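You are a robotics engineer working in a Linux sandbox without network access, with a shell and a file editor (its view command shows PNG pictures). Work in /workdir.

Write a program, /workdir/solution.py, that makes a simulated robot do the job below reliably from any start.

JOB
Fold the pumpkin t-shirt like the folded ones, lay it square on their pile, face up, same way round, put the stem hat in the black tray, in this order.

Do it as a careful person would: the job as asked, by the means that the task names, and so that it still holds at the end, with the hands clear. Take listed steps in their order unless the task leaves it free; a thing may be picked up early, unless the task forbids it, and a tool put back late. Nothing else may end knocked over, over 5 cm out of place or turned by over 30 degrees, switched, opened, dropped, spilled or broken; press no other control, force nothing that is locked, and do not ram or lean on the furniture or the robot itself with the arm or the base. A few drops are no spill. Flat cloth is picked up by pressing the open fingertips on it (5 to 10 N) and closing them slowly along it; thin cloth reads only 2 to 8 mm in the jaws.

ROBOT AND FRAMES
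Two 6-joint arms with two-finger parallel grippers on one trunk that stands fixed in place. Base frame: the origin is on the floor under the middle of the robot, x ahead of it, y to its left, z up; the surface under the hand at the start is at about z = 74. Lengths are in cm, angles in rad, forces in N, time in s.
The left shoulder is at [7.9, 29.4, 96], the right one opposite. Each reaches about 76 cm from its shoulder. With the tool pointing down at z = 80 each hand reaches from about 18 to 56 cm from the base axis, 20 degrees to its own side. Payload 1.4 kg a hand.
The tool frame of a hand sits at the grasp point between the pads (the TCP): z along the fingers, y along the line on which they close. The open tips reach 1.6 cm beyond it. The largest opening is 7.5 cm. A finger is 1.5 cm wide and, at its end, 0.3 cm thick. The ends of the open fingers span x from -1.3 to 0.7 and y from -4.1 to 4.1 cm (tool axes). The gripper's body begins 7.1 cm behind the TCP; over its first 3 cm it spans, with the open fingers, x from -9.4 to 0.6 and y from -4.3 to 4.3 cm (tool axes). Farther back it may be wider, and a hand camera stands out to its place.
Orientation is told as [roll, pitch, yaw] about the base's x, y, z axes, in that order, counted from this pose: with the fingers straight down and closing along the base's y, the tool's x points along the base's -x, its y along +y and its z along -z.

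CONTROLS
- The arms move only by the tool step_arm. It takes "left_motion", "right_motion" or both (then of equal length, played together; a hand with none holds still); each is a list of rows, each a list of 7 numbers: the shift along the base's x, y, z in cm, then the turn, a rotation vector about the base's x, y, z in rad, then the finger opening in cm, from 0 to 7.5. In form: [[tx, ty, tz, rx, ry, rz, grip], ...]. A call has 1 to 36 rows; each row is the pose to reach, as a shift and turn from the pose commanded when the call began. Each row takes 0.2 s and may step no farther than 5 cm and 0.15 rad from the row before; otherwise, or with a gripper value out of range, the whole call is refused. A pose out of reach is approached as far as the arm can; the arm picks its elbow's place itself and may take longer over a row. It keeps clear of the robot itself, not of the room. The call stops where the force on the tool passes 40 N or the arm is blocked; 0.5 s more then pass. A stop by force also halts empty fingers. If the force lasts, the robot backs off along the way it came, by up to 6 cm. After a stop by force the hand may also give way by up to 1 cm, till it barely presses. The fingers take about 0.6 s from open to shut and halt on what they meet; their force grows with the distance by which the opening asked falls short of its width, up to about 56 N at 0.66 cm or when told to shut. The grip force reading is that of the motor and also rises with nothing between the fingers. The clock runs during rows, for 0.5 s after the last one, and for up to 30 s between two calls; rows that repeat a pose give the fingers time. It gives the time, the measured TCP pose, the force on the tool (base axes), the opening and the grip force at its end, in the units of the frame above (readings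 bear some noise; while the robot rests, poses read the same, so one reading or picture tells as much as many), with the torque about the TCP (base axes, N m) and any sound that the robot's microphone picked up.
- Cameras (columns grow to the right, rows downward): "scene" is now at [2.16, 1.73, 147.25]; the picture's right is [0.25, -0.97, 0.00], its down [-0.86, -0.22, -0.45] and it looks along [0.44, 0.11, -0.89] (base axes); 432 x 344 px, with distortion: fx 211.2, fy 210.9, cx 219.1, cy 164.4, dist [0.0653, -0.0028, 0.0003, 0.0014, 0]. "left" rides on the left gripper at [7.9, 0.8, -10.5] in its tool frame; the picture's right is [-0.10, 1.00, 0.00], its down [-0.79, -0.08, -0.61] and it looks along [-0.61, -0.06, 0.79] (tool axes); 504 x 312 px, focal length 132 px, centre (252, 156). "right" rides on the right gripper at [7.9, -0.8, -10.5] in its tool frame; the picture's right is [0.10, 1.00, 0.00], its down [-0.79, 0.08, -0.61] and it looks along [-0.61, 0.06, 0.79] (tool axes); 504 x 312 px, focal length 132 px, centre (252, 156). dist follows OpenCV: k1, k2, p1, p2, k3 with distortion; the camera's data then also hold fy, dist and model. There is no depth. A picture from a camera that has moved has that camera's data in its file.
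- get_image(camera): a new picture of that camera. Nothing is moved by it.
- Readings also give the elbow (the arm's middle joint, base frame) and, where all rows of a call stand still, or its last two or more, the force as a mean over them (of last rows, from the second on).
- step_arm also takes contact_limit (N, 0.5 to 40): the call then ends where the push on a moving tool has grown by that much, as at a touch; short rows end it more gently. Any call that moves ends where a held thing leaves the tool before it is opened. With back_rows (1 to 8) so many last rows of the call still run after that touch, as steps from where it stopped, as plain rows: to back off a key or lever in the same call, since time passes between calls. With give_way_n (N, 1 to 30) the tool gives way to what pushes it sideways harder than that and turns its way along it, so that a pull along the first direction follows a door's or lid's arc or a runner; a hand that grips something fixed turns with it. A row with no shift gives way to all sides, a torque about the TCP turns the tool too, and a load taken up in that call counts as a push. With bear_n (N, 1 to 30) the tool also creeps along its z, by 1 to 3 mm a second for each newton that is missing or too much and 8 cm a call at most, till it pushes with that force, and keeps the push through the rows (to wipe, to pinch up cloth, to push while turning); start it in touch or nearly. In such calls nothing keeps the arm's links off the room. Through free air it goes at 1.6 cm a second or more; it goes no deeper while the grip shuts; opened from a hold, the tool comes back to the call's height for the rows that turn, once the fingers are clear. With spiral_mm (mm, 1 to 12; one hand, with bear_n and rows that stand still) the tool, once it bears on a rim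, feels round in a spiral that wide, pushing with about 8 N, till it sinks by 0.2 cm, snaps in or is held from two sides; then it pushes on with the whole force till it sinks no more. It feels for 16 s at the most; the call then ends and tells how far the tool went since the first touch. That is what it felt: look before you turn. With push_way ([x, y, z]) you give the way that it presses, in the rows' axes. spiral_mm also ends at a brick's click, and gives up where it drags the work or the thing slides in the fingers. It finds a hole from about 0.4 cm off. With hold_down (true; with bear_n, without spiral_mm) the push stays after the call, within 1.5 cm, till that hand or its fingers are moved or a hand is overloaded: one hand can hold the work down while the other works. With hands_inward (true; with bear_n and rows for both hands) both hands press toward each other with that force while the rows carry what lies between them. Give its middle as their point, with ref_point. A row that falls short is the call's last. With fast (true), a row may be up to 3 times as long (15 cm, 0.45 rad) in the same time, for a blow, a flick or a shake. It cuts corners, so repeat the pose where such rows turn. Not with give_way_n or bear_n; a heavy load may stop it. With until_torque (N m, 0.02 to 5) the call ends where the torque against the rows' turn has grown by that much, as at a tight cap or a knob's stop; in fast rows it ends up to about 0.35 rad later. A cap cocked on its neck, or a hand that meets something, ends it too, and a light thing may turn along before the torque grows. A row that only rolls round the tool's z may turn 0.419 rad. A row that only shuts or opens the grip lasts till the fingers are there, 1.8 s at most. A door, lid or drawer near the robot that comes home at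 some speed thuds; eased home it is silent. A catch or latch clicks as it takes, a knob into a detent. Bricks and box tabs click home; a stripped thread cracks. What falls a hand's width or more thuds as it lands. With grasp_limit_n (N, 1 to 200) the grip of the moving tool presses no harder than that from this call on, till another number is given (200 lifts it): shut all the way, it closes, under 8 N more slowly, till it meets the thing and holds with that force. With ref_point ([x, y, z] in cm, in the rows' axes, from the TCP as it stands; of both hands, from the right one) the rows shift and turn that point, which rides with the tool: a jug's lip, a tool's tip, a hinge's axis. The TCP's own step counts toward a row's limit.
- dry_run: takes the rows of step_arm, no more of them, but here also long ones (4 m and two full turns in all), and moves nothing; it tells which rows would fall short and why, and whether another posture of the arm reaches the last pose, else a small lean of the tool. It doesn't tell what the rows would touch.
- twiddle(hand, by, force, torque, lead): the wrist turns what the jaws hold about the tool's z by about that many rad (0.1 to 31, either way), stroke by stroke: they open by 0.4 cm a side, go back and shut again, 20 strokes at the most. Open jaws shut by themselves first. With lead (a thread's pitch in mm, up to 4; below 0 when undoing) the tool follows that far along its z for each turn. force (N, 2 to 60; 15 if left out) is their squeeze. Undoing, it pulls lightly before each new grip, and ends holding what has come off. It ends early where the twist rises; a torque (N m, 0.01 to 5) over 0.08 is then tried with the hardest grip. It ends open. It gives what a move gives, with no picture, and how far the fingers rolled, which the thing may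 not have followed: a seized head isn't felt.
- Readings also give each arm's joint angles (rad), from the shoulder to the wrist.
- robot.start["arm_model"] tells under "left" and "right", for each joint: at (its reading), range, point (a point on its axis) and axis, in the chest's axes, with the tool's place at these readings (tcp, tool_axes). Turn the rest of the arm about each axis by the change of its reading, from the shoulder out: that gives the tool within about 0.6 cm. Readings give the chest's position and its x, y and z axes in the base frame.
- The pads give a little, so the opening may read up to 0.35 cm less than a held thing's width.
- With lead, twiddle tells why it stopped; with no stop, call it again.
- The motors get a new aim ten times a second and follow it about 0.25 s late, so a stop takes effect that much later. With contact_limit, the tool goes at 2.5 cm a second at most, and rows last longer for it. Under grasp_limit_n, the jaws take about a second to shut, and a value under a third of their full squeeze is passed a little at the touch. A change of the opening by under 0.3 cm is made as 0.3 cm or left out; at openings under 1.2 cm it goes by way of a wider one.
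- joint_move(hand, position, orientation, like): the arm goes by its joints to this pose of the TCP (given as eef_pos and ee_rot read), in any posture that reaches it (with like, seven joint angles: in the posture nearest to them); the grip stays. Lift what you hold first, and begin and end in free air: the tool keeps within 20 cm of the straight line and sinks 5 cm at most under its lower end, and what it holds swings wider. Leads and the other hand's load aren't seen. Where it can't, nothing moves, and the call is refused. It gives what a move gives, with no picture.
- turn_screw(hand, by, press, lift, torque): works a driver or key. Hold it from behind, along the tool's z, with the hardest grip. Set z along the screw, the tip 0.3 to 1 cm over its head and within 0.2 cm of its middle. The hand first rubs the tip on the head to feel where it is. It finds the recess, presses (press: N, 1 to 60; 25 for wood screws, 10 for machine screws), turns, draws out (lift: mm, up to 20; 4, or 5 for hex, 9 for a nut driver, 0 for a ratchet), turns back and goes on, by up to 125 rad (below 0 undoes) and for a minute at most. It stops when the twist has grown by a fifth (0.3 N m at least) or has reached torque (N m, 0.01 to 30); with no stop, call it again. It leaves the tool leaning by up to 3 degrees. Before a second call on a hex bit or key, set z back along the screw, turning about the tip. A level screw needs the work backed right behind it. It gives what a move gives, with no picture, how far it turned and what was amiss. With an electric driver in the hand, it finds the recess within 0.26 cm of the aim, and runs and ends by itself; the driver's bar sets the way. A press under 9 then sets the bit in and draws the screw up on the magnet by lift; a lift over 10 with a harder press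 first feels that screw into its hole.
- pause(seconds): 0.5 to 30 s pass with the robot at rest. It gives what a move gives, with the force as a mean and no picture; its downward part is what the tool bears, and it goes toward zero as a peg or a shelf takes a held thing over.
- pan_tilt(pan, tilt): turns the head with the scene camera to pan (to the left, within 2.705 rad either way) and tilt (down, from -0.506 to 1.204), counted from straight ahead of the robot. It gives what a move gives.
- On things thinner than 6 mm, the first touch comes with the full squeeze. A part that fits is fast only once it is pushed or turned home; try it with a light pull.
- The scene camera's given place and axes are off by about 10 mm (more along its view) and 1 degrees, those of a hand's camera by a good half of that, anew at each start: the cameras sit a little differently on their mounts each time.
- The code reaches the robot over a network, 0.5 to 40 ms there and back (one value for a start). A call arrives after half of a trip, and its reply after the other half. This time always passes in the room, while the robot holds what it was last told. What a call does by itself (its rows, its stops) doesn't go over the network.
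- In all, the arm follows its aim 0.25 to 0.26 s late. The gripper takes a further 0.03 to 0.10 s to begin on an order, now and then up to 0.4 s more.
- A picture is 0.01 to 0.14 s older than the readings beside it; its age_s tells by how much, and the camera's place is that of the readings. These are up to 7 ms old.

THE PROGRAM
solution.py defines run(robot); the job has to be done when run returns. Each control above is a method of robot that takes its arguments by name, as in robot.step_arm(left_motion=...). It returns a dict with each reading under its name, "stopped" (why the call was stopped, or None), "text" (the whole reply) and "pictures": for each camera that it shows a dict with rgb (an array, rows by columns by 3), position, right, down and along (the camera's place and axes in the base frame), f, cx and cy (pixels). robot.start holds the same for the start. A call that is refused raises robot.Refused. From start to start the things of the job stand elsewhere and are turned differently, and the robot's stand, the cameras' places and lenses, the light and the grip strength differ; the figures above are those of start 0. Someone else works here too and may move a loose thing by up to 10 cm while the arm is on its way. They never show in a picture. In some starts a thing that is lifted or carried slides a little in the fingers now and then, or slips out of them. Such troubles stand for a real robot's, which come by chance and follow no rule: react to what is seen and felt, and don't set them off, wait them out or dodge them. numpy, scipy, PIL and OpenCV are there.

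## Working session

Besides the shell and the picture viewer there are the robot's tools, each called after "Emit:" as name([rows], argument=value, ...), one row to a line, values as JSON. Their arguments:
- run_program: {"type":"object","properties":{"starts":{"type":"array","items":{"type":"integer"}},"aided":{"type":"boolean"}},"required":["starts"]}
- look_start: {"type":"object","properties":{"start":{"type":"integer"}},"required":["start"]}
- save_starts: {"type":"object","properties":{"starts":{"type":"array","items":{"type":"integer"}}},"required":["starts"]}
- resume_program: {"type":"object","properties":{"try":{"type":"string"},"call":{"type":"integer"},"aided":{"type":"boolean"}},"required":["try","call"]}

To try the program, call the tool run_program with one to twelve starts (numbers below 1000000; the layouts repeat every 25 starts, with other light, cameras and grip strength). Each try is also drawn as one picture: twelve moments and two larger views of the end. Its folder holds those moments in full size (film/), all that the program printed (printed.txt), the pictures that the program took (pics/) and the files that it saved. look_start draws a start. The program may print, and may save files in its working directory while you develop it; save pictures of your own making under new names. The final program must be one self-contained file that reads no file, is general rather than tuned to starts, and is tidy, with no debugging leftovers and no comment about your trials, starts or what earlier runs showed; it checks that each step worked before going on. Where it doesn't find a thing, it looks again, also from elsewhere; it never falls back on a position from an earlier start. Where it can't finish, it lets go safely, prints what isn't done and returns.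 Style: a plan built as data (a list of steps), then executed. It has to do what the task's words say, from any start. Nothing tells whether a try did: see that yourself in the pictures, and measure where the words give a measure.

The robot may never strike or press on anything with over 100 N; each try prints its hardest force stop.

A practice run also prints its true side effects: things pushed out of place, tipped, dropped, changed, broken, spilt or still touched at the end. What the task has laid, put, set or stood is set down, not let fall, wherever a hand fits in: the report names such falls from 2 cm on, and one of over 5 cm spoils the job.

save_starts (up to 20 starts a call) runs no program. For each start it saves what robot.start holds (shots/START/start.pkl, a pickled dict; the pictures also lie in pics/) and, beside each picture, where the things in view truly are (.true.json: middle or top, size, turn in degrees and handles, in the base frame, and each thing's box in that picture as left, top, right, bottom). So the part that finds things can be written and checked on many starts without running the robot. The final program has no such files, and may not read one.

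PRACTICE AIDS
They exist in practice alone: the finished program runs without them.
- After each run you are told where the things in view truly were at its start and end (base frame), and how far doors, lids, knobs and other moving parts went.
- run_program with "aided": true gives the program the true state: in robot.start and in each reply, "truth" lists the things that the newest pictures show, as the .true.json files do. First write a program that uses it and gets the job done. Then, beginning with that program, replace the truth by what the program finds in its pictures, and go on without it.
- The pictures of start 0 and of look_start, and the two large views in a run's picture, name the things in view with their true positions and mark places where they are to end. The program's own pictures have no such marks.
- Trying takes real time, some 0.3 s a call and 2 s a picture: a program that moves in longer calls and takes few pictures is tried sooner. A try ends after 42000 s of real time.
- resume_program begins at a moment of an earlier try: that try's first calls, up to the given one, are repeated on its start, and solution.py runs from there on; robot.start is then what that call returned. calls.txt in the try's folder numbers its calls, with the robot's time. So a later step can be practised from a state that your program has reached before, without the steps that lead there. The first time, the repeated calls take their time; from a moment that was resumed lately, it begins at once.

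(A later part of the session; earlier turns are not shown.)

```bash
cd /workdir/dev; cat p1.py
```

```text
"""Fold the pumpkin t-shirt, lay it on the pile of folded ones, put the stem hat in the tray.

The shirt lies face down with its hem toward the robot. Its sides are folded in by the sleeve tips
and its hem is folded up to the collar. The packet is turned round on the table, taken by its open
end and laid over onto the pile, where it comes to lie face up with the collar away from the robot.

The scene camera tells where things are; the hand cameras guide the last centimetres.
Lengths are in cm and headings in degrees, in the base frame. A hand's pose is that of its tips.
"""
from collections import namedtuple
from contextlib import suppress
from dataclasses import dataclass, field
from functools import partial

import cv2
import numpy as np
from scipy.optimize import least_squares
from scipy.spatial.transform import Rotation

UP = np.array([0, 0, 1.0])
LEVEL = np.array([1, 1, 0.0])
SIDES = {"left": 1, "right": -1}

# The robot.
SHOULDER = {"left": np.array([6, 30, 96.0]), "right": np.array([6, -30, 96.0])}
UPPER_ARM, FOREARM, WRIST_LINK = 26.4, 25.2, 7.35
POINTING_DOWN = np.diag([-1, 1, -1.0])
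TIP = np.array([0, 0, 1.6])                 # from the TCP, in tool axes
WRIST = np.array([-4.24, 0, -18.35])        # from the tips, in tool axes
CAMERA_CORNER = np.array([9.6, 0, -10.8])   # from the tips, in tool axes
PLATE_EDGE, PLATE_TOP = 16.0, 85.5          # the plate on which the arms stand
PAIR_LEAN, PAIR_GAP = 25, 12.6              # what hands side by side need to clear each other
HEAD_VIEWS = [(0.15, 1.05), (0.15, 0.9), (0.45, 1.1), (-0.2, 1.05)]

# The things. The shirt's outline is given as (u from the hem, v from the middle).
TABLE = 74.0
HEM_CORNER, SLEEVE_TIP, NECK_POINT, NAPE = (0, 15.05), (30.6, 23), (39.7, 5.1), (38.5, 0)
OPEN_SIDE = [HEM_CORNER, (22.7, 15), (22.3, 18.8), SLEEVE_TIP, (35, 16), NECK_POINT]
PILE_OUTLINE = [(-9.9, 8.7), (8.1, 8.7), (9.9, 5.1), (8.7, 0), (9.9, -5.1), (8.1, -8.7), (-9.9, -8.7)]
PILE_HEIGHT, LAID_HEIGHT = 4.1, 6.5
TRAY_SIZE, TRAY_HEIGHT, TRAY_FLOOR = 10.0, 1.8, 0.4
HAT_BRIM, HAT_STEM = 1.0, 3.9               # heights of the leaves and of the grip on the stem
HANDOVER = np.array([50, 2, TABLE])         # a free spot that both hands reach


class Trouble(Exception):
    """A step did not go as planned."""


# ---------------------------------------------------------------- geometry

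def vec(*values):
    return np.array(values, float)


def unit(v):
    return v / np.linalg.norm(v)


def wrap(deg):
    return (deg + 180) % 360 - 180


def direction(deg):
    return vec(np.cos(np.radians(deg)), np.sin(np.radians(deg)), 0)


def heading(v):
    return np.degrees(np.arctan2(v[1], v[0]))


def at_height(point, z):
    return vec(point[0], point[1], z)


def distance(a, b):
    """Distance along the table."""
    return np.hypot(a[0] - b[0], a[1] - b[1])


def rotation(rotvec):
    return Rotation.from_rotvec(rotvec).as_matrix()


def blend(first, last, share):
    """The orientation that lies the given share of the way between two others."""
    return rotation(Rotation.from_matrix(last @ first.T).as_rotvec() * share) @ first


def leaned(axes, toward, deg):
    """The tool's axes after its body has leaned over toward a level direction."""
    return rotation(np.cross(UP, toward) * np.radians(deg)) @ axes


def upright(yaw):
    return rotation(UP * np.radians(yaw)) @ POINTING_DOWN


class Frame:
    """A place and heading on the table: u runs along the heading, v to its left."""

    def __init__(self, origin, deg):
        self.origin, self.deg = at_height(origin, TABLE), wrap(deg)
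        self.u, self.v = direction(deg), direction(deg + 90)

    def at(self, u, v, z=0.0):
        return self.origin + u * self.u + v * self.v + z * UP

    def local(self, points):
        offset = np.asarray(points)[..., :2] - self.origin[:2]
        return offset @ self.u[:2], offset @ self.v[:2]

    def polygon(self, corners):
        return np.array([self.at(u, v) for u, v in corners])

    def shifted(self, by):
        return Frame(self.origin + by, self.deg)


# ---------------------------------------------------------------- the arms

def posture(hand, tip, axes):
    """Reach to spare (cm), wrist pitch and wrist roll (rad) of an arm with its tool so placed."""
    wrist = tip + axes @ WRIST - SHOULDER[hand]
    out = unit(wrist * LEVEL)
    across = np.cross(UP, out)
    along = axes[:, 2]
    link = unit(along - (along @ across) * across)
    span = vec(wrist @ out - 2, wrist[2]) - WRIST_LINK * vec(link @ out, link[2])
    length = np.linalg.norm(span)
    bend = np.arccos(np.clip((length**2 + FOREARM**2 - UPPER_ARM**2) / (2 * length * FOREARM), -1, 1))
    pitch = np.arctan2(span[1], span[0]) - bend - np.arctan2(link[2], link @ out) - 0.25
    normal = np.cross(across, link)
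    roll = np.arctan2(axes[:, 0] @ np.cross(normal, along), axes[:, 0] @ normal)
    return UPPER_ARM + FOREARM - length, pitch, roll


def reaches(hand, tip, axes, spare=2.5):
    slack, pitch, roll = posture(hand, tip, axes)
    return slack > spare and pitch < 1.3 and abs(roll) < 1.9


def least_lean(hand, tip, yaw, toward=None, spare=3.0):
    """The most upright tool axes that reach a place, leaning toward the shoulder or as told."""
    if toward is None:
        toward = unit((SHOULDER[hand] - tip) * LEVEL)
    for deg in range(60):
        axes = leaned(upright(yaw), toward, deg)
        if reaches(hand, tip, axes, spare):
            return axes
    raise Trouble(f"the {hand} hand does not reach {np.round(tip)}")


def within_joints(hand, tip, axes):
    """The given axes, leaned and rolled no more than the joints' ranges make necessary."""
    back = unit((SHOULDER[hand] - tip) * LEVEL)
    for _ in range(150):
        slack, pitch, roll = posture(hand, tip, axes)
        if slack < 1.8 or pitch > 1.52:
            axes = leaned(axes, back, 0.5)
        elif abs(roll) > 2.0:
            axes = axes @ rotation(UP * np.sign(roll) * 0.01)
        else:
            break
    return axes


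def paired(hand, tip, deg, pitch=0.0):
    """Tool axes for work side by side: closing along a heading, leaning apart, pitched forward."""
    side = SIDES[hand]
    for lean in range(PAIR_LEAN, PAIR_LEAN + 11):
        axes = leaned(upright(deg - 90 * side), direction(deg + 90 * side), lean)
        axes = leaned(axes, direction(deg), pitch)
        if posture(hand, tip, axes)[0] > 2.5:
            break
    return axes


Pose = namedtuple("Pose", "tip axes grip", defaults=(None, None, None))

ASIDE = {"left": Pose(vec(36, 42, 88), leaned(upright(20), direction(153), 11), 3),
         "right": Pose(vec(32, -24, 90), leaned(upright(45), direction(-90), 20), 3)}
PARKED = {"left": Pose(vec(24, 50, 98), leaned(upright(45), direction(-135), 17), 4),
          "right": Pose(vec(24, -45, 98), leaned(upright(-30), direction(140), 16), 4)}


class Arms:
    """Moves the hands along ways of poses. What a pose leaves open stays as it is."""

    def __init__(self, robot):
        self.robot, self.reply = robot, robot.start
        self.aim = {hand: self.pose(hand) for hand in SIDES}

    def pose(self, hand):
        axes = Rotation.from_euler("xyz", self.reply[hand + "_ee_rot"]).as_matrix() @ POINTING_DOWN
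        tip = np.array(self.reply[hand + "_eef_pos"]) + axes @ TIP
        return Pose(tip, axes, float(np.clip(self.reply[hand + "_opening"], 0, 7.5)))

    def lag(self, hand):
        """How far the aim lies beyond the place that the soft arm has got to."""
        return self.aim[hand].tip - self.pose(hand).tip

    def holds(self, hand, least=0.09):
        return self.aim[hand].grip == 0 and self.pose(hand).grip > least

    def move(self, ways, step=4.8, turn=0.145, **options):
        rows = [{hand: self.aim[hand] for hand in ways}]
        for poses in zip(*ways.values()):
            goal = {hand: Pose(*(old if new is None else new for new, old in zip(pose, rows[-1][hand])))
                    for hand, pose in zip(ways, poses)}
            for row in self._divide(rows[-1], self._reachable(goal), step, turn):
                rows += self._divide(rows[-1], self._reachable(row), 4.9, 0.148)
        self.play({hand: [row[hand] for row in rows[1:]] for hand in ways}, **options)

    def play(self, paths, **options):
        """Send rows as they are, in as many calls as it takes."""
        for first in range(0, len(next(iter(paths.values()))), 36):
            part = {hand: path[first:first + 36] for hand, path in paths.items()}
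            motions = {hand + "_motion": [self._row(hand, pose) for pose in path]
                       for hand, path in part.items()}
            self.reply = self.robot.step_arm(**motions, **options)
            stopped = self.reply["stopped"]
            for hand, path in part.items():
                self._note_aim(hand, path[-1], "bear_n" in options)
            if stopped and "contact_limit" in options:
                return
            if stopped:
                raise Trouble(stopped)

    def bear(self, paths, force):
        self.play(paths, bear_n=force, push_way=[0, 0, -1])

    def press(self, hands, force):
        self.bear({hand: [self.aim[hand]] * 8 for hand in hands}, force)

    def _note_aim(self, hand, goal, bearing):
        reached = self.pose(hand)
        if self.reply["stopped"] or "out of reach" in self.reply["text"]:
            goal = reached._replace(grip=goal.grip)
        elif bearing:
            give = 0.3 + (distance(goal.tip, SHOULDER[hand]) / 42) ** 2
            goal = goal._replace(tip=at_height(goal.tip, reached.tip[2] - give))
        self.aim[hand] = goal

    def _row(self, hand, pose):
        start = self.aim[hand]
        shift = (pose.tip - pose.axes @ TIP) - (start.tip - start.axes @ TIP)
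        turn = Rotation.from_matrix(pose.axes @ start.axes.T).as_rotvec()
        return [float(x) for x in (*shift, *turn, pose.grip)]

    @staticmethod
    def _reachable(row):
        return {hand: pose._replace(axes=within_joints(hand, pose.tip, pose.axes))
                for hand, pose in row.items()}

    @staticmethod
    def _divide(first, last, step, turn):
        count = 1
        for hand, a in first.items():
            b = last[hand]
            count = max(count, np.linalg.norm(b.tip - a.tip) / step,
                        np.linalg.norm(b.tip - a.tip - (b.axes - a.axes) @ TIP) / 4.9,
                        Rotation.from_matrix(b.axes @ a.axes.T).magnitude() / turn)
        return [{hand: Pose(a.tip + (last[hand].tip - a.tip) * share,
                            blend(a.axes, last[hand].axes, share),
                            a.grip + (last[hand].grip - a.grip) * share) for hand, a in first.items()}
                for share in np.linspace(0, 1, int(np.ceil(count)) + 1)[1:]]

    def rise(self, hands, z=86.0):
        low = [hand for hand in hands if self.aim[hand].tip[2] < z - 0.5]
        if low:
            self.move({hand: [Pose(at_height(self.aim[hand].tip, z))] for hand in low})

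    def park(self, hands=tuple(SIDES)):
        """Take the hands out of the scene camera's view."""
        away = [hand for hand in hands if np.linalg.norm(self.aim[hand].tip - PARKED[hand].tip) > 3]
        if away:
            self.rise(away)
            self.move({hand: [ASIDE[hand], PARKED[hand]] for hand in away})

    def come(self, goals):
        """Bring hands from wherever they are to poses in free air over the table."""
        parked = {hand: np.linalg.norm(self.aim[hand].tip - PARKED[hand].tip) < 3 for hand in goals}
        self.rise(goals, 82.0)
        self.move({hand: [ASIDE[hand] if parked[hand] else Pose(), goal] for hand, goal in goals.items()})


# ---------------------------------------------------------------- pictures

GRID = 0.25
MAT = np.array([120, 150, 120.0])   # the colour that the mat has once a picture is white-balanced
ORANGE = 0.09                       # the redness halfway between the mat's and the cloth's


def project(picture, points):
    """Columns and rows at which points show."""
    offset = np.asarray(points, float) - picture["position"]
    depth = offset @ picture["along"]
    x, y = (offset @ picture[axis] / np.maximum(depth, 1e-3) for axis in ("right", "down"))
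    if "dist" in picture:
        k1, k2, p1, p2, k3 = picture["dist"]
        r = np.minimum(x * x + y * y, 4)
        scale = 1 + k1 * r + k2 * r**2 + k3 * r**3
        x, y = (x * scale + 2 * p1 * x * y + p2 * (r + 2 * x * x),
                y * scale + p1 * (r + 2 * y * y) + 2 * p2 * x * y)
    return (np.where(depth > 0, picture["cx"] + picture["f"] * x, -9),
            np.where(depth > 0, picture["cy"] + picture.get("fy", picture["f"]) * y, -9))


class TopView:
    """A picture redrawn as a map of the level plane at height z. What it doesn't show is black."""

    def __init__(self, picture, z, centre=(44, 4), half=(32, 52), grid=GRID):
        self.z, self.grid, self.corner = z, grid, vec(*centre[:2]) - half
        counts = np.round(2 * np.ones(2) * half / grid).astype(int) + 1
        x, y = np.meshgrid(*(low + np.arange(n) * grid for low, n in zip(self.corner, counts)))
        self.points = np.stack([x, y, np.full_like(x, z)], -1)
        columns, rows = (np.clip(a, -9, 9999).astype("f4") for a in project(picture, self.points))
        self.rgb = cv2.remap(picture["rgb"].astype("f4"), columns, rows, cv2.INTER_LINEAR)
        self.shown = self.rgb.max(-1) > 3

    def redness(self):
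        return (self.rgb[..., 0] - self.rgb[..., 1]) / (self.rgb.sum(-1) + 12)

    def orange(self):
        return self.redness() > ORANGE

    def leaf_green(self):
        red, green, blue = np.moveaxis(self.rgb / MAT, -1, 0)
        return (green > 1.35 * blue + 0.05) & (green > 1.1 * red)

    def darkness(self):
        return np.clip(1 - self.rgb.max(-1) / MAT.max(), 0, 1) * self.shown

    def patches(self, mask, least_area, trim=3):
        """The connected parts of a mask, with their holes filled and thin lines left out."""
        filled = np.zeros(mask.shape, "u1")
        cv2.drawContours(filled, self._contours(mask.astype("u1")), -1, 1, cv2.FILLED)
        filled = cv2.morphologyEx(filled, cv2.MORPH_OPEN, np.ones((trim, trim)))
        found = []
        for contour in self._contours(filled):
            if cv2.contourArea(contour) * self.grid**2 > least_area:
                inside = cv2.drawContours(np.zeros_like(filled), [contour], -1, 1, cv2.FILLED) > 0
                outline = self.points[contour[:, 0, 1], contour[:, 0, 0]]
                core = cv2.erode(inside.astype("u1"), np.ones((7, 7))) > 0
                dark = self.rgb[..., 0] < 0.62 * np.median(self.rgb[inside][:, 0])
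                found.append(Patch(self.points[inside], outline, self.points[core & dark], self.grid))
        return found

    @staticmethod
    def _contours(mask):
        return cv2.findContours(mask, cv2.RETR_EXTERNAL, cv2.CHAIN_APPROX_NONE)[0]


class Patch:
    """A region of a top view: its points, its outline and the points of the dark print on it."""

    def __init__(self, points, outline, printed, grid):
        self.points, self.outline, self.printed = points, outline, printed
        self.area, self.centre = len(points) * grid**2, points.mean(0)
        self.shows_face = len(printed) * grid**2 > 15
        self.frame = self.length = self.width = self.fill = None

    def boxed(self, deg):
        """Fit the smallest rectangle whose length runs within 40 degrees of a heading."""
        boxes = []
        for angle in deg + np.arange(-40, 40.5, 1.0):
            low, high = np.percentile(Frame(self.centre, angle).local(self.points[::3]), [2, 98], axis=1)
            boxes.append((np.prod(high - low), angle, (low + high) / 2, (high - low) / 0.96))
        _, angle, middle, (self.length, self.width) = min(boxes, key=lambda box: box[0])
        self.frame = Frame(Frame(self.centre, angle).at(*middle), angle)
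        self.fill = self.area / (self.length * self.width)
        return self


def white_balance(picture):
    """The gains that give the mat its usual colour. The mat is the least red part of the table."""
    view = TopView(picture, TABLE, (46, 10), (24, 32), 1.0)
    colours, redness = view.rgb[view.shown], view.redness()[view.shown]
    return MAT / np.median(colours[redness <= np.percentile(redness, 40)], axis=0)


def nearest(patches, point):
    return min(patches, key=lambda patch: distance(patch.centre, point), default=None)


def shirt_outline(folded=(), half_width=9.0):
    """The shirt's outline with the given sides (+1 left, -1 right) folded in."""
    folded_side = [(0, half_width), (37.9, half_width), NECK_POINT]
    left, right = ([(u, side * v) for u, v in (folded_side if side in folded else OPEN_SIDE)]
                   for side in (1, -1))
    return np.array(left + [NAPE] + right[::-1])


def fit_outline(picture, patch, corners, guess):
    """The frame in which an outline fits a patch best, and the share of the patch's edge it meets."""
    eye = picture["position"]
    hidden = eye[0] + (PLATE_EDGE - eye[0]) * (eye[2] - TABLE) / (eye[2] - PLATE_TOP)
    points = patch.outline[patch.outline[:, 0] > hidden + 2.5][::2]
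    edges = np.roll(corners, -1, 0) - corners

    def gaps(x):
        offset = np.stack(Frame(x[:2], x[2]).local(points), 1)[:, None] - corners
        share = np.clip((offset * edges).sum(-1) / (edges**2).sum(-1), 0, 1)
        return np.linalg.norm(offset - share[..., None] * edges, axis=-1).min(1)

    x = vec(*guess.origin[:2], guess.deg)
    for scale in (3.0, 1.3):
        x = least_squares(gaps, x, loss="cauchy", f_scale=scale).x
    return Frame(x[:2], x[2]), np.mean(gaps(x) < 1.5)


def cloth_patches(picture, z):
    view = TopView(picture, TABLE + z)
    return view.patches(view.orange(), 150)


def find_spread_shirt(picture):
    for patch in cloth_patches(picture, 0.3):
        if patch.area > 900:
            guesses = (Frame(patch.centre - 20.5 * direction(deg), deg) for deg in (0, -20, 20))
            frame, share = max((fit_outline(picture, patch, shirt_outline(), guess) for guess in guesses),
                               key=lambda fit: fit[1])
            if share > 0.75:
                return frame, patch
    return None


def find_pile(picture, near):
    """The folded shirts: a filled rectangle of cloth with the dark face printed on it."""
    boxes = [patch.boxed(0) for patch in cloth_patches(picture, PILE_HEIGHT) if patch.area < 500]
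    return nearest([box for box in boxes if 15 < box.width < 23 and 15 < box.length < 25
                    and box.fill > 0.88 and box.shows_face], near)


def find_tray(picture, near):
    """The tray shows as a square black rim with brighter ground all round it."""
    view = TopView(picture, TABLE + TRAY_HEIGHT - 0.3, near, 24)
    half = int((TRAY_SIZE / 2 + 4) / GRID)
    spots = np.stack(np.meshgrid(*[np.arange(-half, half + 1) * GRID] * 2), -1)
    found = []
    for deg in range(-45, 45, 5):
        out = np.abs(Frame(vec(0, 0), deg).local(spots)).max(0) - TRAY_SIZE / 2
        rim, ground = (-0.9 < out) & (out < 0), (0.8 < out) & (out < 1.8)
        contrast = cv2.filter2D(view.darkness(), -1, rim / rim.sum() - ground / ground.sum())
        found.append((contrast.max(), Frame(view.points.reshape(-1, 3)[contrast.argmax()], deg)))
    contrast, frame = max(found, key=lambda candidate: candidate[0])
    find_tray.contrast = contrast
    return frame if contrast > 0.3 else None


def find_hat(picture, near, within=None):
    """The middle of the hat's leaves, on the table."""
    area = {"centre": near, "half": within, "grid": 0.1} if within else {"grid": 0.2}
    view = TopView(picture, TABLE + HAT_BRIM, **area)
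    hats = []
    for patch in view.patches(view.leaf_green(), 4):
        middle, radius = cv2.minEnclosingCircle(patch.outline[:, :2].astype("f4"))
        if 1.5 < radius < 4:
            hats.append(at_height(middle, TABLE))
    return min(hats, key=lambda hat: distance(hat, near), default=None)


def match(picture, outline, around, levels, size=4.0, search=3.5):
    """The shift that fits a prism of cloth best to a picture, judged near one point, and how well."""
    grid = 0.1
    view = TopView(picture, np.mean(levels), around, size, grid)
    weight = (np.clip((view.redness() - ORANGE) / 0.1, -1, 1) * (view.rgb.max(-1) > 25)).astype("f4")
    margin = int(round(search / grid))
    shape = np.zeros(np.add(weight.shape, 2 * margin), "u1")
    eye = picture["position"]
    for z in np.linspace(*levels, 4):
        seen = eye[:2] + (outline[:, :2] - eye[:2]) * (eye[2] - view.z) / (eye[2] - z)
        cv2.fillPoly(shape, [np.round(((seen - view.corner) / grid + margin) * 16).astype("i4")],
                     255, cv2.LINE_8, 4)
    score = cv2.matchTemplate(shape.astype("f4") / 127.5 - 1, weight, cv2.TM_CCORR)
    score /= np.abs(weight).sum() + 1
    shift_y, shift_x = (margin - np.indices(score.shape)) * grid
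    best = np.argmax(score - 0.025 * (shift_x**2 + shift_y**2) / search**2)
    return vec(shift_x.flat[best], shift_y.flat[best], 0), score.flat[best]


def mount_error(picture, pose):
    """How far a hand camera sits from its given place (tool axes), judged by its own finger tips."""
    tips = np.array([pose.tip + pose.axes @ vec(0.45, side * (pose.grip / 2 + 0.15), 0) for side in (-1, 1)])
    seen = []
    for column, row in np.stack(project(picture, tips), 1).astype(int):
        window = picture["rgb"][row - 18:row + 20, column - 17:column + 18].max(2).astype("f4")
        window = cv2.resize(window, None, fx=4, fy=4, interpolation=cv2.INTER_CUBIC)
        dark, bright = np.percentile(window[-16:], 8), np.percentile(window[:24], 20)
        labels = cv2.connectedComponents((window < (dark + bright) / 2).astype("u1"))[1]
        if bright < 1.7 * dark or not labels[-1].any():
            return None
        rows, columns = np.nonzero(labels == np.bincount(labels[-1][labels[-1] > 0]).argmax())
        if rows.min() < 8:
            return None
        seen.append([column - 17.5 + (columns[rows < rows.min() + 6].mean() + 0.5) / 4,
                     row - 18.5 + (rows.min() + 2.5) / 4])

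    def misses(error):
        moved = {**picture, "position": picture["position"] + pose.axes @ error}
        return (np.stack(project(moved, tips), 1) - seen).ravel()

    fit = least_squares(misses, np.zeros(3))
    return fit.x if np.abs(fit.fun).max() < 4 else None


class Eyes:
    def __init__(self, robot, arms):
        self.robot, self.arms = robot, arms
        self.head = None
        self.mount = {hand: np.zeros(3) for hand in SIDES}
        self.gains = {}

    def picture(self, camera):
        picture = self.robot.get_image(camera=camera)["pictures"][camera]
        if camera not in self.gains:
            self.gains[camera] = white_balance(picture)
        return {**picture, "rgb": (picture["rgb"] * self.gains[camera]).astype("f4")}

    def find(self, name, finder):
        """Look for a thing with the hands out of the way, from other head poses too if need be."""
        self.arms.park()
        for view in HEAD_VIEWS:
            if view != self.head:
                self.robot.pan_tilt(pan=view[0], tilt=view[1])
                self.head = view
            found = finder(self.picture("scene"))
            if found is not None:
                return found
        raise Trouble(f"the {name} is not to be seen")

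    def from_hand(self, hand):
        """A hand camera's picture, with its mount corrected and the fingers blacked out."""
        picture, pose = self.picture(hand), self.arms.pose(hand)
        picture["position"] = picture["position"] + pose.axes @ self.mount[hand]
        finger = np.array([(x, y, 0.15) for x in (-1.4, 0.8) for y in (-0.25, 0.6)]
                          + [(x, y, -7) for x in (-2.5, 2.5) for y in (-0.3, 4.5)])
        for side in (-1, 1):
            corners = pose.tip + ((finger + vec(0, pose.grip / 2, 0)) * vec(1, side, 1)) @ pose.axes.T
            hull = cv2.convexHull(np.stack(project(picture, corners), 1).astype("i4"))
            cv2.fillConvexPoly(picture["rgb"], hull, (0, 0, 0))
        return picture
```

```bash
cd /workdir/dev; cat p2.py; cat debug.py; cat var.py; cat mk.sh; cat t.py
```

```text
# ---------------------------------------------------------------- handling cloth

@dataclass
class Pinch:
    """Where and how a hand is to pinch up the edge of a cloth."""
    edge: np.ndarray        # a point of the edge
    inward: np.ndarray      # the way from there into the cloth
    axes: np.ndarray
    outline: np.ndarray     # to know the cloth by in the hand's pictures
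    depth: float            # how far inside the edge the inner finger lands
    margin: float = 1.4     # how far outside it the outer finger lands
    thickness: float = 0.3
    scoop: float = 0.0      # how far the hand tips back as it shuts, to get under all the layers
    shift: np.ndarray = field(default_factory=lambda: np.zeros(3))  # where the hand's camera finds it

    @property
    def opening(self):
        return self.depth + self.margin

    def tilt(self, opening):
        """The tilt that keeps the outer finger on the table and the inner one on the cloth."""
        return min(self.scoop, self.scoop / 6 + np.degrees(np.arcsin(self.scoop / max(50 * opening, self.scoop, 1))))

    def pose(self, above, opening=None):
        middle = self.edge + self.shift + self.inward * (self.depth - self.margin) / 2
        return Pose(at_height(middle, TABLE + 0.2 + self.thickness + above),
                    leaned(self.axes, -self.inward, self.tilt(self.opening)), opening or self.opening)

    def sight(self, picture, floor, **window):
        shift, fit = match(picture, self.outline + self.shift, self.edge + self.shift,
                           (floor, floor + self.thickness), **window)
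        if fit < 0.5:
            raise Trouble("the cloth is not where it was seen")
        self.shift = self.shift + shift

    def closing(self, start, rows):
        """Rows that sweep the outer finger in while the inner one stays where it is."""
        path, first = [], self.tilt(start.grip)
        tilt = first
        for row in range(1, rows + 4):
            opening = start.grip * max(0, 1 - row / rows)
            tilt = min(tilt + 8, self.tilt(opening))
            before, now = ((gap + 0.3 * (gap > 0)) / 2 * (self.inward * np.cos(angle) - UP * np.sin(angle))
                           for gap, angle in ((start.grip, np.radians(first)), (opening, np.radians(tilt))))
            path.append(Pose(start.tip + before - now, leaned(start.axes, -self.inward, tilt - first), opening))
        return path


def over_edges(arms, pinches, heights, opening=None):
    """Move to heights over the pinches, making up for the arms' lag and keeping a pair apart."""
    offsets = {hand: arms.lag(hand) * LEVEL for hand in pinches}
    if len(pinches) == 2:
        left, right = (pinches[hand].pose(0).tip + offsets[hand] for hand in SIDES)
        lack = max(0, PAIR_GAP - distance(left, right)) / 2 * unit(left - right)
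        offsets = {hand: offsets[hand] + side * lack for hand, side in SIDES.items()}
    poses = {hand: [pinch.pose(height, opening) for height in heights] for hand, pinch in pinches.items()}
    arms.move({hand: [pose._replace(tip=pose.tip + offsets[hand]) for pose in poses[hand]]
               for hand in pinches}, step=4)


def land_on_edges(job, pinches, force):
    """Set the open fingers down astride the edges, and again where the cameras show them off."""
    arms = job.arms
    over_edges(arms, pinches, [2.5], 5.5)
    for hand, pinch in pinches.items():
        pinch.sight(job.eyes.from_hand(hand), TABLE + 0.2)
    for last in (False, False, True):
        over_edges(arms, pinches, [2.3, 0.6])
        arms.press(pinches, force)
        well_placed = True
        for hand, pinch in pinches.items():
            tip = arms.pose(hand).tip
            floor = tip[2] - pinch.opening / 2 * np.sin(np.radians(pinch.tilt(pinch.opening)))
            pinch.sight(job.eyes.from_hand(hand), floor)
            miss_in, miss_along = Frame(tip, heading(pinch.inward)).local(pinch.pose(0).tip)
            well_placed &= -0.6 < miss_in < 0.4 and abs(miss_along) < 0.4 + 0.3 * len(pinches)
        if well_placed or last:
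            return
        arms.rise(pinches, TABLE + 3.2)


def pinch_up(job, pinches, force, least=0.09):
    """Pinch up edges of the cloth. Gives where each hand's tips shut."""
    arms, shut_at = job.arms, {}
    arms.come({hand: pinch.pose(8, 5.5) for hand, pinch in pinches.items()})
    for hand, pinch in pinches.items():
        pinch.sight(job.eyes.from_hand(hand), TABLE + 0.2, size=7, search=5.5)
    for _ in range(3):
        land_on_edges(job, pinches, force)
        rows = int(max(pinch.opening for pinch in pinches.values()) / 0.7)
        arms.bear({hand: pinch.closing(arms.aim[hand], rows) for hand, pinch in pinches.items()}, force)
        shut_at.update({hand: arms.pose(hand).tip for hand in pinches})
        arms.move({hand: [Pose(at_height(arms.aim[hand].tip, shut_at[hand][2] + 1.5) + 0.3 * pinch.inward)] * 2
                   for hand, pinch in pinches.items()})
        pinches = {hand: pinch for hand, pinch in pinches.items() if not arms.holds(hand, least)}
        if not pinches:
            return shut_at
        arms.move({hand: [Pose(grip=5.5)] * 3 for hand in pinches})
        for pinch in pinches.values():
            pinch.depth = min(pinch.depth + 0.4, 7.4 - pinch.margin)
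    raise Trouble("the fingers do not get hold of the cloth")


def release(arms, hands, onward):
    """Open a little while moving on, so that the edge falls flat, and draw the fingers out."""
    way = [(0.3, 0, 1.5), (0.8, 0, 2.5), (2, 0.5, 2.5), (2, 2, 2.5)]
    paths = {hand: [Pose(arms.aim[hand].tip + on * onward + up * UP, grip=grip) for on, up, grip in way]
             for hand in hands}
    for hand, path in paths.items():
        path.append(Pose(path[-1].tip - 4 * arms.aim[hand].axes[:, 2]))
    arms.move(paths, step=1.5)


def check_hold(arms, hands):
    if not all(arms.holds(hand) for hand in hands):
        raise Trouble("the cloth slipped out of the fingers")


def swing(arms, hand, end, axes, height, bow=np.zeros((5, 3))):
    """Carry a pinched edge over in an arc, bowed sideways by the given offsets."""
    start, way = arms.aim[hand], []
    for share in np.linspace(0, 1, 15)[1:]:
        tip = (start.tip + (end - start.tip) * (1 - np.cos(np.pi * share)) / 2
               + UP * height * np.sin(np.pi * share)
               + [np.interp(share, (0, 0.3, 0.55, 0.8, 1), offsets) for offsets in bow.T])
        way.append(Pose(tip, blend(start.axes, axes, min(1, 2 * share))))
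    arms.move({hand: way + way[-1:]}, step=2.6, turn=0.13)


def carry(arms, frame, gap, way, step=2.5):
    """Carry an edge taut between both hands along a way of (u, height, pitch)."""
    strain = (arms.lag("left") - arms.lag("right")) @ frame.v / 2
    paths = {hand: [] for hand in SIDES}
    for u, z, pitch in way:
        for hand, side in SIDES.items():
            tip = frame.at(u, side * (gap / 2 - strain), z) + arms.lag(hand)
            paths[hand].append(Pose(tip, paired(hand, tip, frame.deg, pitch)))
    arms.move(paths, step=step, turn=0.13)


def part_hands(arms, frame):
    arms.move({hand: [Pose(arms.aim[hand].tip + 6 * side * frame.v + 3 * UP - 3 * frame.u)]
               for hand, side in SIDES.items()})


def drag(arms, hand, start, way, force):
    """Press the open fingers on the cloth and take it along a way of (shift, tool axes)."""
    arms.come({hand: start._replace(tip=start.tip + 6 * UP)})
    arms.move({hand: [Pose(start.tip + arms.lag(hand) * LEVEL + 0.8 * UP)]})
    arms.press([hand], force)
    here = arms.aim[hand].tip
    arms.move({hand: [Pose(here + shift, axes) for shift, axes in way + way[-1:]]},
              step=0.8, turn=0.13, bear_n=force, push_way=[0, 0, -1])
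    tip, axes, _ = arms.aim[hand]
    arms.move({hand: [Pose(tip + 4 * UP), Pose(tip + 5 * UP - 4 * axes[:, 2])]})


def crosswise(hand, tip, yaw):
    """Tool axes that close across a heading, leaning back to reach, or forward to clear the plate."""
    forward = (PLATE_EDGE + 10.5 - tip[0]) * 4.5
    if forward > 0:
        return leaned(upright(yaw), direction(yaw), min(forward, 33))
    return least_lean(hand, tip, yaw, -direction(yaw))


# ---------------------------------------------------------------- the steps

HALF_WIDTH = 9.0                            # of the folded shirt
SLEEVE_GRIP, SLEEVE_TRAVEL, SLEEVE_ARC = (29.6, 22.5), 22.8, 8.8
SLEEVE_BOW = (0, -3, -2, 2, 1.5)            # toward the hem first, so that its corner goes over too
HEM_CLEAR = 24.0                            # the least x at which hands side by side can work
HEM_SCOOP, HEM_APEX, HEM_SHORT, HEM_DROP = 15, 18.5, 4.7, 2.5
BITE_DEPTH, BITE_SCOOP, BITE_LEAST = 4.5, 35, 0.4
LAY_END, LAY_DROP = 6.0, 6.3


class Job:
    """The robot, and what its scene camera has shown so far."""

    def __init__(self, robot):
        self.arms = Arms(robot)
        self.eyes = Eyes(robot, self.arms)
        self.bias = np.zeros(3)     # from where the scene camera sees a thing to where the hands find it
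        self.shirt = None           # frame of the shirt, at the middle of its hem
        self.cloth = None           # the patch that the shirt covers
        self.pile = None            # the patch of the pile
        self.pile_frame = None      # where the hands find the pile
        self.tray = self.hat = None
        self.turned = False

    def learn_bias(self, pinches):
        self.bias = self.bias + np.mean([pinch.shift for pinch in pinches], axis=0)

    def see_shirt(self):
        """Find the shirt again, whichever of its sides are folded in by now."""
        def finder(picture):
            patch = nearest(cloth_patches(picture, 0.5), self.shirt.at(20, 0))
            if patch is None or patch.area < 450:
                return None
            frame, share = max((fit_outline(picture, patch, shirt_outline(folded), self.shirt)
                                for folded in ((), (1,), (1, -1))), key=lambda fit: fit[1])
            return (frame, patch) if share > 0.4 else None

        self.shirt, self.cloth = self.eyes.find("shirt", finder)

    def see_packet(self):
        def finder(picture):
            patches = [patch for patch in cloth_patches(picture, 1.3)
                       if distance(patch.centre, self.pile.centre) > 12]
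            patch = nearest(patches, self.cloth.centre)
            return patch and patch.boxed(0)

        self.cloth = self.eyes.find("shirt", finder)

    def outermost(self, side, first=-5, last=45):
        """The point (u, v) of the shirt's edge that lies farthest to one side, in a stretch of u."""
        u, v = self.shirt.local(self.cloth.outline)
        index = np.argmax(np.where((first < u) & (u < last), side * v, -99))
        return u[index], v[index]


def survey(job):
    job.shirt, job.cloth = job.eyes.find("shirt", find_spread_shirt)
    job.pile = job.eyes.find("pile", lambda picture: find_pile(picture, job.cloth.centre))


def calibrate(job):
    """Over the bright shirt the dark finger tips show where each hand's camera sits."""
    spots = {hand: job.shirt.at(11, 9 * side, 7) for hand, side in SIDES.items()}
    job.arms.come({hand: Pose(tip, least_lean(hand, tip, 0), 5.5) for hand, tip in spots.items()})
    for hand in SIDES:
        error = mount_error(job.eyes.picture(hand), job.arms.pose(hand))
        if error is not None:
            job.eyes.mount[hand] = error


def side_is_in(job, side):
    job.see_shirt()
    return side * job.outermost(side, first=14)[1] < HALF_WIDTH + 4.5


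def fold_side(job, side):
    """Take the sleeve by its tip over to the middle; the whole side follows it."""
    if side * job.outermost(side)[1] < SLEEVE_TIP[1] - 3:
        return tuck(job, side)
    shirt = job.shirt.shifted(job.bias)
    edge, across = shirt.at(SLEEVE_GRIP[0], side * SLEEVE_GRIP[1]), -side * shirt.v
    hand, yaw = "left", shirt.deg
    if distance(edge + SLEEVE_TRAVEL * across, SHOULDER["right"]) < distance(edge, SHOULDER["left"]) + 1 and side < 0:
        hand = "right"
    elif side < 0:
        yaw += np.clip(2.5 * edge[1], -27, 0)
    pinch = Pinch(edge, direction(yaw - 90 * side), crosswise(hand, edge, yaw),
                  shirt.polygon(shirt_outline()), depth=2.3)
    end = pinch_up(job, {hand: pinch}, 5)[hand] + SLEEVE_TRAVEL * across + 2.8 * UP
    job.learn_bias([pinch])
    axes = least_lean(hand, end + max(SLEEVE_BOW) * shirt.u, shirt.deg, spare=2.5)
    swing(job.arms, hand, end, axes, SLEEVE_ARC, np.outer(SLEEVE_BOW, shirt.u))
    release(job.arms, [hand], across)


def hem_is_clear(job):
    return (job.shirt.origin + job.bias)[0] > HEM_CLEAR - 1.5


def pull_out(job):
    shirt = job.shirt.shifted(job.bias)
    spot, shift = shirt.at(35.3, 0, 0.4), shirt.u * (HEM_CLEAR - shirt.origin[0])
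    axes = crosswise("left", spot + shift, shirt.deg)
    drag(job.arms, "left", Pose(spot, axes, 4.5), [(shift, axes)], 6)
    job.shirt = job.shirt.shifted(shift)
    job.see_shirt()


def stray_sides(job):
    return [side for side in (1, -1) if side * job.outermost(side)[1] > HALF_WIDTH + 2.7]


def tuck(job, side):
    """Turn in what sticks out farthest on one side."""
    shirt = job.shirt.shifted(job.bias)
    u, v = job.outermost(side)
    edge, across, excess = shirt.at(max(u, 1.5), v), -side * shirt.v, side * v - HALF_WIDTH
    hand = min(SIDES, key=lambda hand: distance(shirt.at(u, v / 2), SHOULDER[hand]))
    pinch = Pinch(edge, across, crosswise(hand, edge, shirt.deg), job.cloth.outline + job.bias, depth=2.3)
    end = pinch_up(job, {hand: pinch}, 5)[hand] + (2 * excess - 4.5) * across + 1.5 * UP
    swing(job.arms, hand, end, crosswise(hand, end, shirt.deg), 0.6 * excess)
    release(job.arms, [hand], across)


def tuck_strays(job):
    tuck(job, stray_sides(job)[0])
    job.see_shirt()


def corner_pinches(frame, width, **settings):
    """A pinch for each hand on the edge of the given width that runs through a frame's origin."""
    outline = frame.polygon([(0, width / 2), (20, width / 2), (20, -width / 2), (0, -width / 2)])
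    edges = {hand: frame.at(0, side * max(width / 2 - 2.4, PAIR_GAP / 2)) for hand, side in SIDES.items()}
    return {hand: Pinch(edge, frame.u, paired(hand, edge, frame.deg), outline, **settings)
            for hand, edge in edges.items()}


def take_edge(job, frame, pinches, force, **options):
    """Pinch up an edge with both hands. Gives their gap, and how far left of its middle they hold it."""
    shut_at = pinch_up(job, pinches, force, **options)
    offset = np.mean([(shut_at[hand] - pinch.edge - pinch.shift) @ frame.v for hand, pinch in pinches.items()])
    return distance(*shut_at.values()), offset


def sight_corners(job, frame, outline, corner, levels, **window):
    """The frame of an outline as both hand cameras find it, each by the corner on its side."""
    shifts = []
    for hand, side in SIDES.items():
        shift, fit = match(job.eyes.from_hand(hand), frame.polygon(outline),
                           frame.at(corner[0], side * corner[1]), levels, **window)
< truncated lines 319-361 >
...at(0, 0, 2.5), upright(yaw), 7.4),
         [(shift * share, upright(yaw + by * share)) for share in (0.25, 0.5, 0.75, 1)], 10)
    job.turned = True
    job.arms.move({"left": [Pose(job.arms.aim["left"].tip + 3 * UP, upright(yaw + by / 2))]})
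    job.see_packet()


def measure_pile(job):
    """Find the pile's far corners with the hands where they will end up laying the shirt."""
    job.pile = job.eyes.find("pile", lambda picture: find_pile(picture, job.pile.centre))
    pile = job.pile.frame.shifted(job.bias + job.pile.frame.u)
    spots = {hand: pile.at(5, 8 * side, 12) for hand, side in SIDES.items()}
    job.arms.come({hand: Pose(tip, paired(hand, tip, pile.deg), 4) for hand, tip in spots.items()})
    for _ in range(2):
        carry(job.arms, pile, 14, [(5, PILE_HEIGHT + 3, 0)], 4)
        pile = sight_corners(job, pile, PILE_OUTLINE, (8.5, 7.5), (TABLE + 0.3, TABLE + PILE_HEIGHT - 0.5))
    job.pile_frame = pile
    job.arms.rise(SIDES, 88)


def lay_on_pile(job):
    """Take the packet by its open end, let it hang, and lay it over away from the robot."""
    arms, packet = job.arms, job.cloth.frame.shifted(job.bias)
    near = packet.shifted(-packet.u * (job.cloth.length / 2 + 0.3))
    pinches = corner_pinches(near, job.cloth.width + 0.6, depth=BITE_DEPTH, margin=1.0, thickness=1.0, scoop=BITE_SCOOP)
    gap, offset = take_edge(job, near, pinches, 7, least=BITE_LEAST)
    near = near.shifted(np.mean([pinch.shift for pinch in pinches.values()], axis=0) + offset * near.v)
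    carry(arms, near, gap + 1.6, [(4, 6, 0), (5.5, 11, 0)])
    check_hold(arms, SIDES)
    carry(arms, near, gap + 1.6, [(7.5, 16, 0), (10, 21, -5), (10, 23.5, -10)])
    pile = job.pile_frame.shifted(offset * job.pile_frame.v)
    carry(arms, pile, gap + 1.6, [(-5, 23.5, -10), (-8.5, 23.5, -10)])
    check_hold(arms, SIDES)
    carry(arms, pile, gap + 1.6, [(-8.5, 21.5, -10), (-6, 19.5, -5), (-1, 15.5, 0), (3, 10.5, 5)], 2)
    carry(arms, pile, gap + 1.6, [(LAY_END - 0.5, LAY_DROP + 1, 8)] + [(LAY_END, LAY_DROP, 8)] * 2, 2)
    release(arms, SIDES, pile.u)
    part_hands(arms, pile)


def is_on_pile(job):
    """Nothing is left of the shirt on the table, and the pile shows its face."""
    patches = job.eyes.find("pile", lambda picture: cloth_patches(picture, LAID_HEIGHT) or None)
    stack = nearest(patches, job.pile.centre).boxed(0)
    return (nearest(patches, job.cloth.centre) is stack or distance(nearest(patches, job.cloth.centre).centre, job.cloth.centre) > 15) and stack.shows_face


def stem_grip(job, hand, place, leans=range(20, 50, 2)):
    """The tool's axes for holding the hat at a place, with the hand's camera clear of the pile."""
    straight = heading(place - SHOULDER[hand])
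    for swerve in sorted(range(-60, 61, 10), key=abs):
        for lean in leans:
            axes = leaned(upright(straight + swerve), -direction(straight + swerve), lean)
            tip = place + HAT_STEM * UP + axes @ TIP
            camera = tip + axes @ CAMERA_CORNER
            beside = np.abs(job.pile_frame.local(camera)).max() > HALF_WIDTH + 6
            if reaches(hand, tip, axes) and (beside or camera[2] > TABLE + LAID_HEIGHT + 2.5):
                return axes, lean
    return None, None


def over_hat(arms, hand, place, axes, heights, grip=None):
    return [Pose(place + (HAT_STEM + height) * UP + axes @ TIP + arms.lag(hand), axes, grip) for height in heights]


def take_hat(job):
    """Take the hat by its stem. Gives the hand that holds it, its lean, and how high it holds it."""
    arms, hat = job.arms, job.hat + job.bias
    hand = next((hand for hand in ("right", "left") if stem_grip(job, hand, hat)[1]), None)
    if hand is None:
        raise Trouble("the hat is out of reach")
    axes, lean = stem_grip(job, hand, hat)
    arms.come({hand: over_hat(arms, hand, hat, axes, [12], 7)[0]})
    for height in (12, 4, 4, 4, 4):
        arms.move({hand: over_hat(arms, hand, hat, axes, [height])})
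        seen = find_hat(job.eyes.from_hand(hand), hat, within=14)
        if seen is None:
            raise Trouble("the hat is not where it was seen")
        moved, hat = distance(seen, hat), seen
        if height < 12 and moved < 0.8:
            break
        if moved > 2.5:
            axes, lean = stem_grip(job, hand, hat)
            if axes is None:
                raise Trouble(f"the hat is out of the {hand} hand's reach")
    arms.move({hand: over_hat(arms, hand, hat, axes, [1.5])})
    arms.move({hand: over_hat(arms, hand, hat, axes, [0, 0])})
    arms.move({hand: [Pose(grip=0)]}, grasp_limit_n=15)
    held_at = (arms.pose(hand).tip - axes @ TIP)[2] - TABLE - HAT_STEM
    arms.move({hand: [Pose(arms.aim[hand].tip + 12 * UP)]}, step=2.5)
    if not arms.holds(hand, 0.7):
        raise Trouble("the fingers missed the hat")
    return hand, lean, held_at


def move_hat(job):
    """Set the hat in the tray or, with the left hand, down where the right one reaches it."""
    arms = job.arms
    hand, lean, held_at = take_hat(job)
    tray = job.tray.shifted(job.bias)
    place = tray.at(0, 0, TRAY_FLOOR) if hand == "right" else HANDOVER
    axes, _ = stem_grip(job, hand, place, [lean])
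    if axes is None:
        raise Trouble("the tray is out of reach")
    for height in (12, 5):
        arms.move({hand: over_hat(arms, hand, place, axes, [height])}, step=2.5, turn=0.1)
        if hand == "right":
            tray = tray.shifted(sight_tray(job.eyes.from_hand(hand), tray))
            place = tray.at(0, 0, TRAY_FLOOR)
    if not arms.holds(hand, 0.7):
        raise Trouble("the hat slipped out of the fingers")
    arms.move({hand: over_hat(arms, hand, place, axes, [held_at + 1.5])}, step=2)
    arms.move({hand: over_hat(arms, hand, place, axes, [held_at - 0.2] * 2)}, step=0.7)
    arms.move({hand: [Pose(grip=5)] * 3}, grasp_limit_n=200)
    tip = arms.aim[hand].tip
    arms.move({hand: [Pose(tip + 4 * UP), Pose(tip + 13 * UP)]})


def hat_is_in_tray(job):
    job.tray = job.eyes.find("tray", lambda picture: find_tray(picture, job.pile.centre))
    job.hat = job.eyes.find("hat", lambda picture: find_hat(picture, job.tray.origin))
    return np.abs(job.tray.local(job.hat)).max() < 2.8


# ---------------------------------------------------------------- the plan

Step = namedtuple("Step", "name act done tries", defaults=(None, 2))

PLAN = [
    Step("find the shirt and the pile", survey),
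    Step("check the hand cameras", calibrate),
    Step("fold the left side in", partial(fold_side, side=1), partial(side_is_in, side=1), 3),
    Step("fold the right side in", partial(fold_side, side=-1), partial(side_is_in, side=-1), 3),
    Step("pull the hem clear of the robot", pull_out, hem_is_clear, 3),
    Step("tuck in what sticks out", tuck_strays, lambda job: not stray_sides(job), 4),
    Step("fold the hem up to the collar", fold_across, is_packet),
    Step("turn the folded shirt round", turn_packet, is_turned, 4),
    Step("measure the pile", measure_pile),
    Step("lay the shirt on the pile", lay_on_pile, is_on_pile),
    Step("put the hat in the tray", move_hat, hat_is_in_tray, 6),
]


def let_go(arms):
    """Set down whatever the hands hold, open them and raise them."""
    holding = [hand for hand in SIDES if arms.holds(hand)]
    if holding:
        arms.move({hand: [Pose(at_height(arms.aim[hand].tip, TABLE + 2))] for hand in holding}, contact_limit=10)
        arms.move({hand: [Pose(grip=5)] * 3 for hand in holding}, grasp_limit_n=200)
    arms.rise(SIDES, 88)


def carry_out(job, step):
    """Act till the step's check finds it done; a step without one checks itself as it goes."""
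    for tries_left in range(step.tries, -1, -1):
        try:
            if step.done and step.done(job):
                return True
            if tries_left:
                step.act(job)
                if not step.done:
                    return True
        except (Trouble, job.arms.robot.Refused) as trouble:
            print(f"Trouble in '{step.name}': {trouble}")
            with suppress(Trouble, job.arms.robot.Refused):
                let_go(job.arms)
    return False


def run(robot):
    job = Job(robot)
    for index, step in enumerate(PLAN):
        if not carry_out(job, step):
            print("Not done:", "; ".join(step.name for step in PLAN[index:]))
            break
    with suppress(Trouble, robot.Refused):
        job.arms.park()


# ================= development only =================
import os, re, pickle, glob
_m = re.search(r'(\d+)_start(\d+)', os.getcwd())
RUN, START = (int(_m[1]), int(_m[2])) if _m else (0, int(os.environ.get('START', 0)))
_LOG = open('log.txt', 'w')
np.set_printoptions(precision=2, suppress=True, linewidth=200)
def log(*a): print(*a, file=_LOG, flush=True)
class D: step = 0; calls = 0; count = {}; resume = None; stop = 99; tag = ''; truth = []
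def _caller():
    import sys
    f = sys._getframe(2); names = []
    while f:
        if f.f_code.co_name not in ('move', 'play', 'bear', 'call', '<dictcomp>', '<listcomp>', '<genexpr>', 'picture', 'from_hand'): names.append(f.f_code.co_name)
        f = f.f_back
    return names[0]
class Proxy:
    def __init__(s, robot): s._r = robot; s.start = robot.start; s.Refused = robot.Refused; s.last = robot.start
    def __getattr__(s, name):
        def call(**kw):
            D.calls += 1
            r = getattr(s._r, name)(**kw)
            if name == 'step_arm':
                s.last = r; out = f"{D.calls} [{r['time_s']:.0f}] {_caller()}"
                for h in SIDES:
                    if h + '_motion' in kw:
                        R = Rotation.from_euler('xyz', r[h + '_ee_rot']).as_matrix() @ POINTING_DOWN
                        out += f" {h[0]}{np.round(r[h + '_eef_pos'] + R @ TIP, 1)}{np.degrees(r[h + '_ee_rot']).round().astype(int)} F{np.round(r[h + '_force']).astype(int)} o{r[h + '_opening']}/{r[h + '_finger_force']:.0f}"
                log(re.sub(r'\[ +', '[', re.sub(' +', ' ', out)), ('STOP ' + str(r['stopped'])[:100]) if r['stopped'] else '')
                for line in r['text'].split('\n'):
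                    if not re.match(r'(time_s|left_|right_|chest|head|stopped|(left|right) joints allow)', line): log('  !!', line[:160])
            if name == 'get_image':
                cam = kw['camera']; key = f"{D.step}{cam[0]}"; D.count[key] = D.count.get(key, -1) + 1
                data = (r['pictures'][cam], {k: v for k, v in r.items() if k != 'pictures'}, {k: v for k, v in s.last.items() if k != 'pictures'})
                for n in [f"{key}{D.count[key]}"] + [f"S{D.step}"] * (cam == 'scene'): pickle.dump(data, open(f'p_{n}.pkl', 'wb'))
                D.truth = r.get('truth') or []
                T = [t for t in D.truth if t['name'] == ('stem hat' if D.step == len(PLAN) - 1 else 'pumpkin t-shirt')]
                log(f"{D.calls} pic {key}{D.count[key]}", *(([T[0]['own_corners'], T[0]['neck'], T[0]['top_z']] if 'neck' in T[0] else [T[0]['centre'], T[0]['tilt']]) if T else []))
            return r
        return call
def _logged(name, show):
    f = globals()[name]
    def g(*a, **k):
        r = f(*a, **k); log('  >', name, show(r, a)); return r
    globals()[name] = g
_logged('match', lambda r, a: f"{r[0][:2]} q{r[1]:.2f} at {(a[2] + r[0])[:2]}")
_logged('mount_error', lambda r, a: r); _logged('find_hat', lambda r, a: r); _logged('take_edge', lambda r, a: np.array(r))
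def _plain(v):
    if isinstance(v, (Frame, Patch)): return ('@', type(v).__name__, _plain(vars(v)))
    if isinstance(v, Pose): return ('@', 'Pose', v._asdict())
    return {k: _plain(x) for k, x in v.items()} if isinstance(v, dict) else v
def _rich(v):
    if isinstance(v, tuple) and v and isinstance(v[0], str) and v[0] == '@':
        if v[1] == 'Pose': return Pose(**v[2])
        o = object.__new__(globals()[v[1]]); vars(o).update(_rich(v[2])); return o
    return {k: _rich(x) for k, x in v.items()} if isinstance(v, dict) else v
def peek(job, *cams):
    for c in cams: job.eyes.picture(c)
_carry_out = carry_out
def carry_out(job, step):
    D.step = PLAN.index(step)
    if D.step > D.stop: return True
    if D.resume:
        if D.step < D.resume[1]: return True
        st = _rich(pickle.load(open(f'/workdir/runs/{D.resume[0]:03d}_start{START}/state{D.step}.pkl', 'rb'))); D.resume = None
        job.arms.aim = st.pop('aim'); job.eyes.mount = st.pop('mount'); job.eyes.head = st.pop('head'); D.calls = st.pop('calls'); vars(job).update(st)
    st = {k: v for k, v in vars(job).items() if k not in ('arms', 'eyes')}
    pickle.dump(_plain(dict(st, aim=job.arms.aim, mount=job.eyes.mount, head=job.eyes.head, calls=D.calls)), open(f'state{D.step}.pkl', 'wb'))
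    log(f"== {D.step} {step.name} (call {D.calls}) bias {job.bias[:2]}")
    ok = _carry_out(job, step)
    c = job.cloth
    if c is not None: log('  > after:', ok, 'shirt', job.shirt.origin[:2], round(job.shirt.deg, 1), *(('box', c.frame.origin[:2], c.frame.deg, np.array([c.length, c.width, c.fill])) if c.frame else ('out', np.array(job.outermost(1)), np.array(job.outermost(-1)))))
    return ok
_print = print
def print(*a, **k):
    if 'file' not in k: log('  PRINT', *a)
    _print(*a, **k)
_run = run
def run(robot):
    _run(Proxy(robot))
    if D.stop < 99: robot.pan_tilt(pan=2.6, tilt=-.4)
_release = release
def release(arms, hands, onward):
    for h in list(hands)[:1]: arms.robot.get_image(camera=h)
    _release(arms, hands, onward)
    for h in list(hands)[:1]: arms.robot.get_image(camera=h)
_check_hold = check_hold
def check_hold(arms, hands):
    for h in hands: arms.robot.get_image(camera=h)
    _check_hold(arms, hands)
if START % 2: HEM_SCOOP = 0
#!/bin/bash
cd /workdir/dev
if [ "$1" = final ]; then cat p1.py p2.py > ../solution.py; else cat p1.py p2.py debug.py var.py > ../solution.py; fi
python3 -c "import ast;ast.parse(open('/workdir/solution.py').read())"; wc -l ../solution.py
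exec(open('p1.py').read())
from view import load
np.set_printoptions(precision=2,suppress=True,linewidth=200)
def bal(p,g): return {**p,'rgb':(p['rgb']*g).astype('f4')}
def red(p,c,half):
    v=TopView(p,74.3,c,half,.3); r=v.redness()[v.shown]; return np.array([np.median(r[r<.05]),np.median(r[r>.05])])
for s in range(50,62):
    p,r,_=load(f'20_{s}','0s0'); g=white_balance(p); q=bal(p,g); c=[t for t in r['truth'] if t['name']=='pumpkin t-shirt'][0]['centre']
    pile=find_pile(q,c); t=find_tray(q,pile.centre+[19,-5,0]); T=[t for t in r['truth'] if t['name']=='black tray'][0]['centre']
    out=f"{s} {g} {red(q,c,25)} shirt {find_spread_shirt(q) is not None} hat {find_hat(q,t.origin) is not None} tray {t.origin[:2]-T[:2]} {find_tray.contrast:.2f}"
    if s!=57:
        G={}
        for h in 'lr':
            p=load(f'20_{s}',f'1{h}0')[0]; G[h]=white_balance(p); out+=f" {h}{red(bal(p,G[h]),c,25)}"
        for n in ('10r2','10r3','S10'):
            try: p,r,_=load(f'20_{s}',n)
            except: continue
            t=find_tray(bal(p,g if n[0]=='S' else G['r']),T); out+=f" |{t and t.origin[:2]-T[:2]} {find_tray.contrast:.2f}"
    print(out)
```

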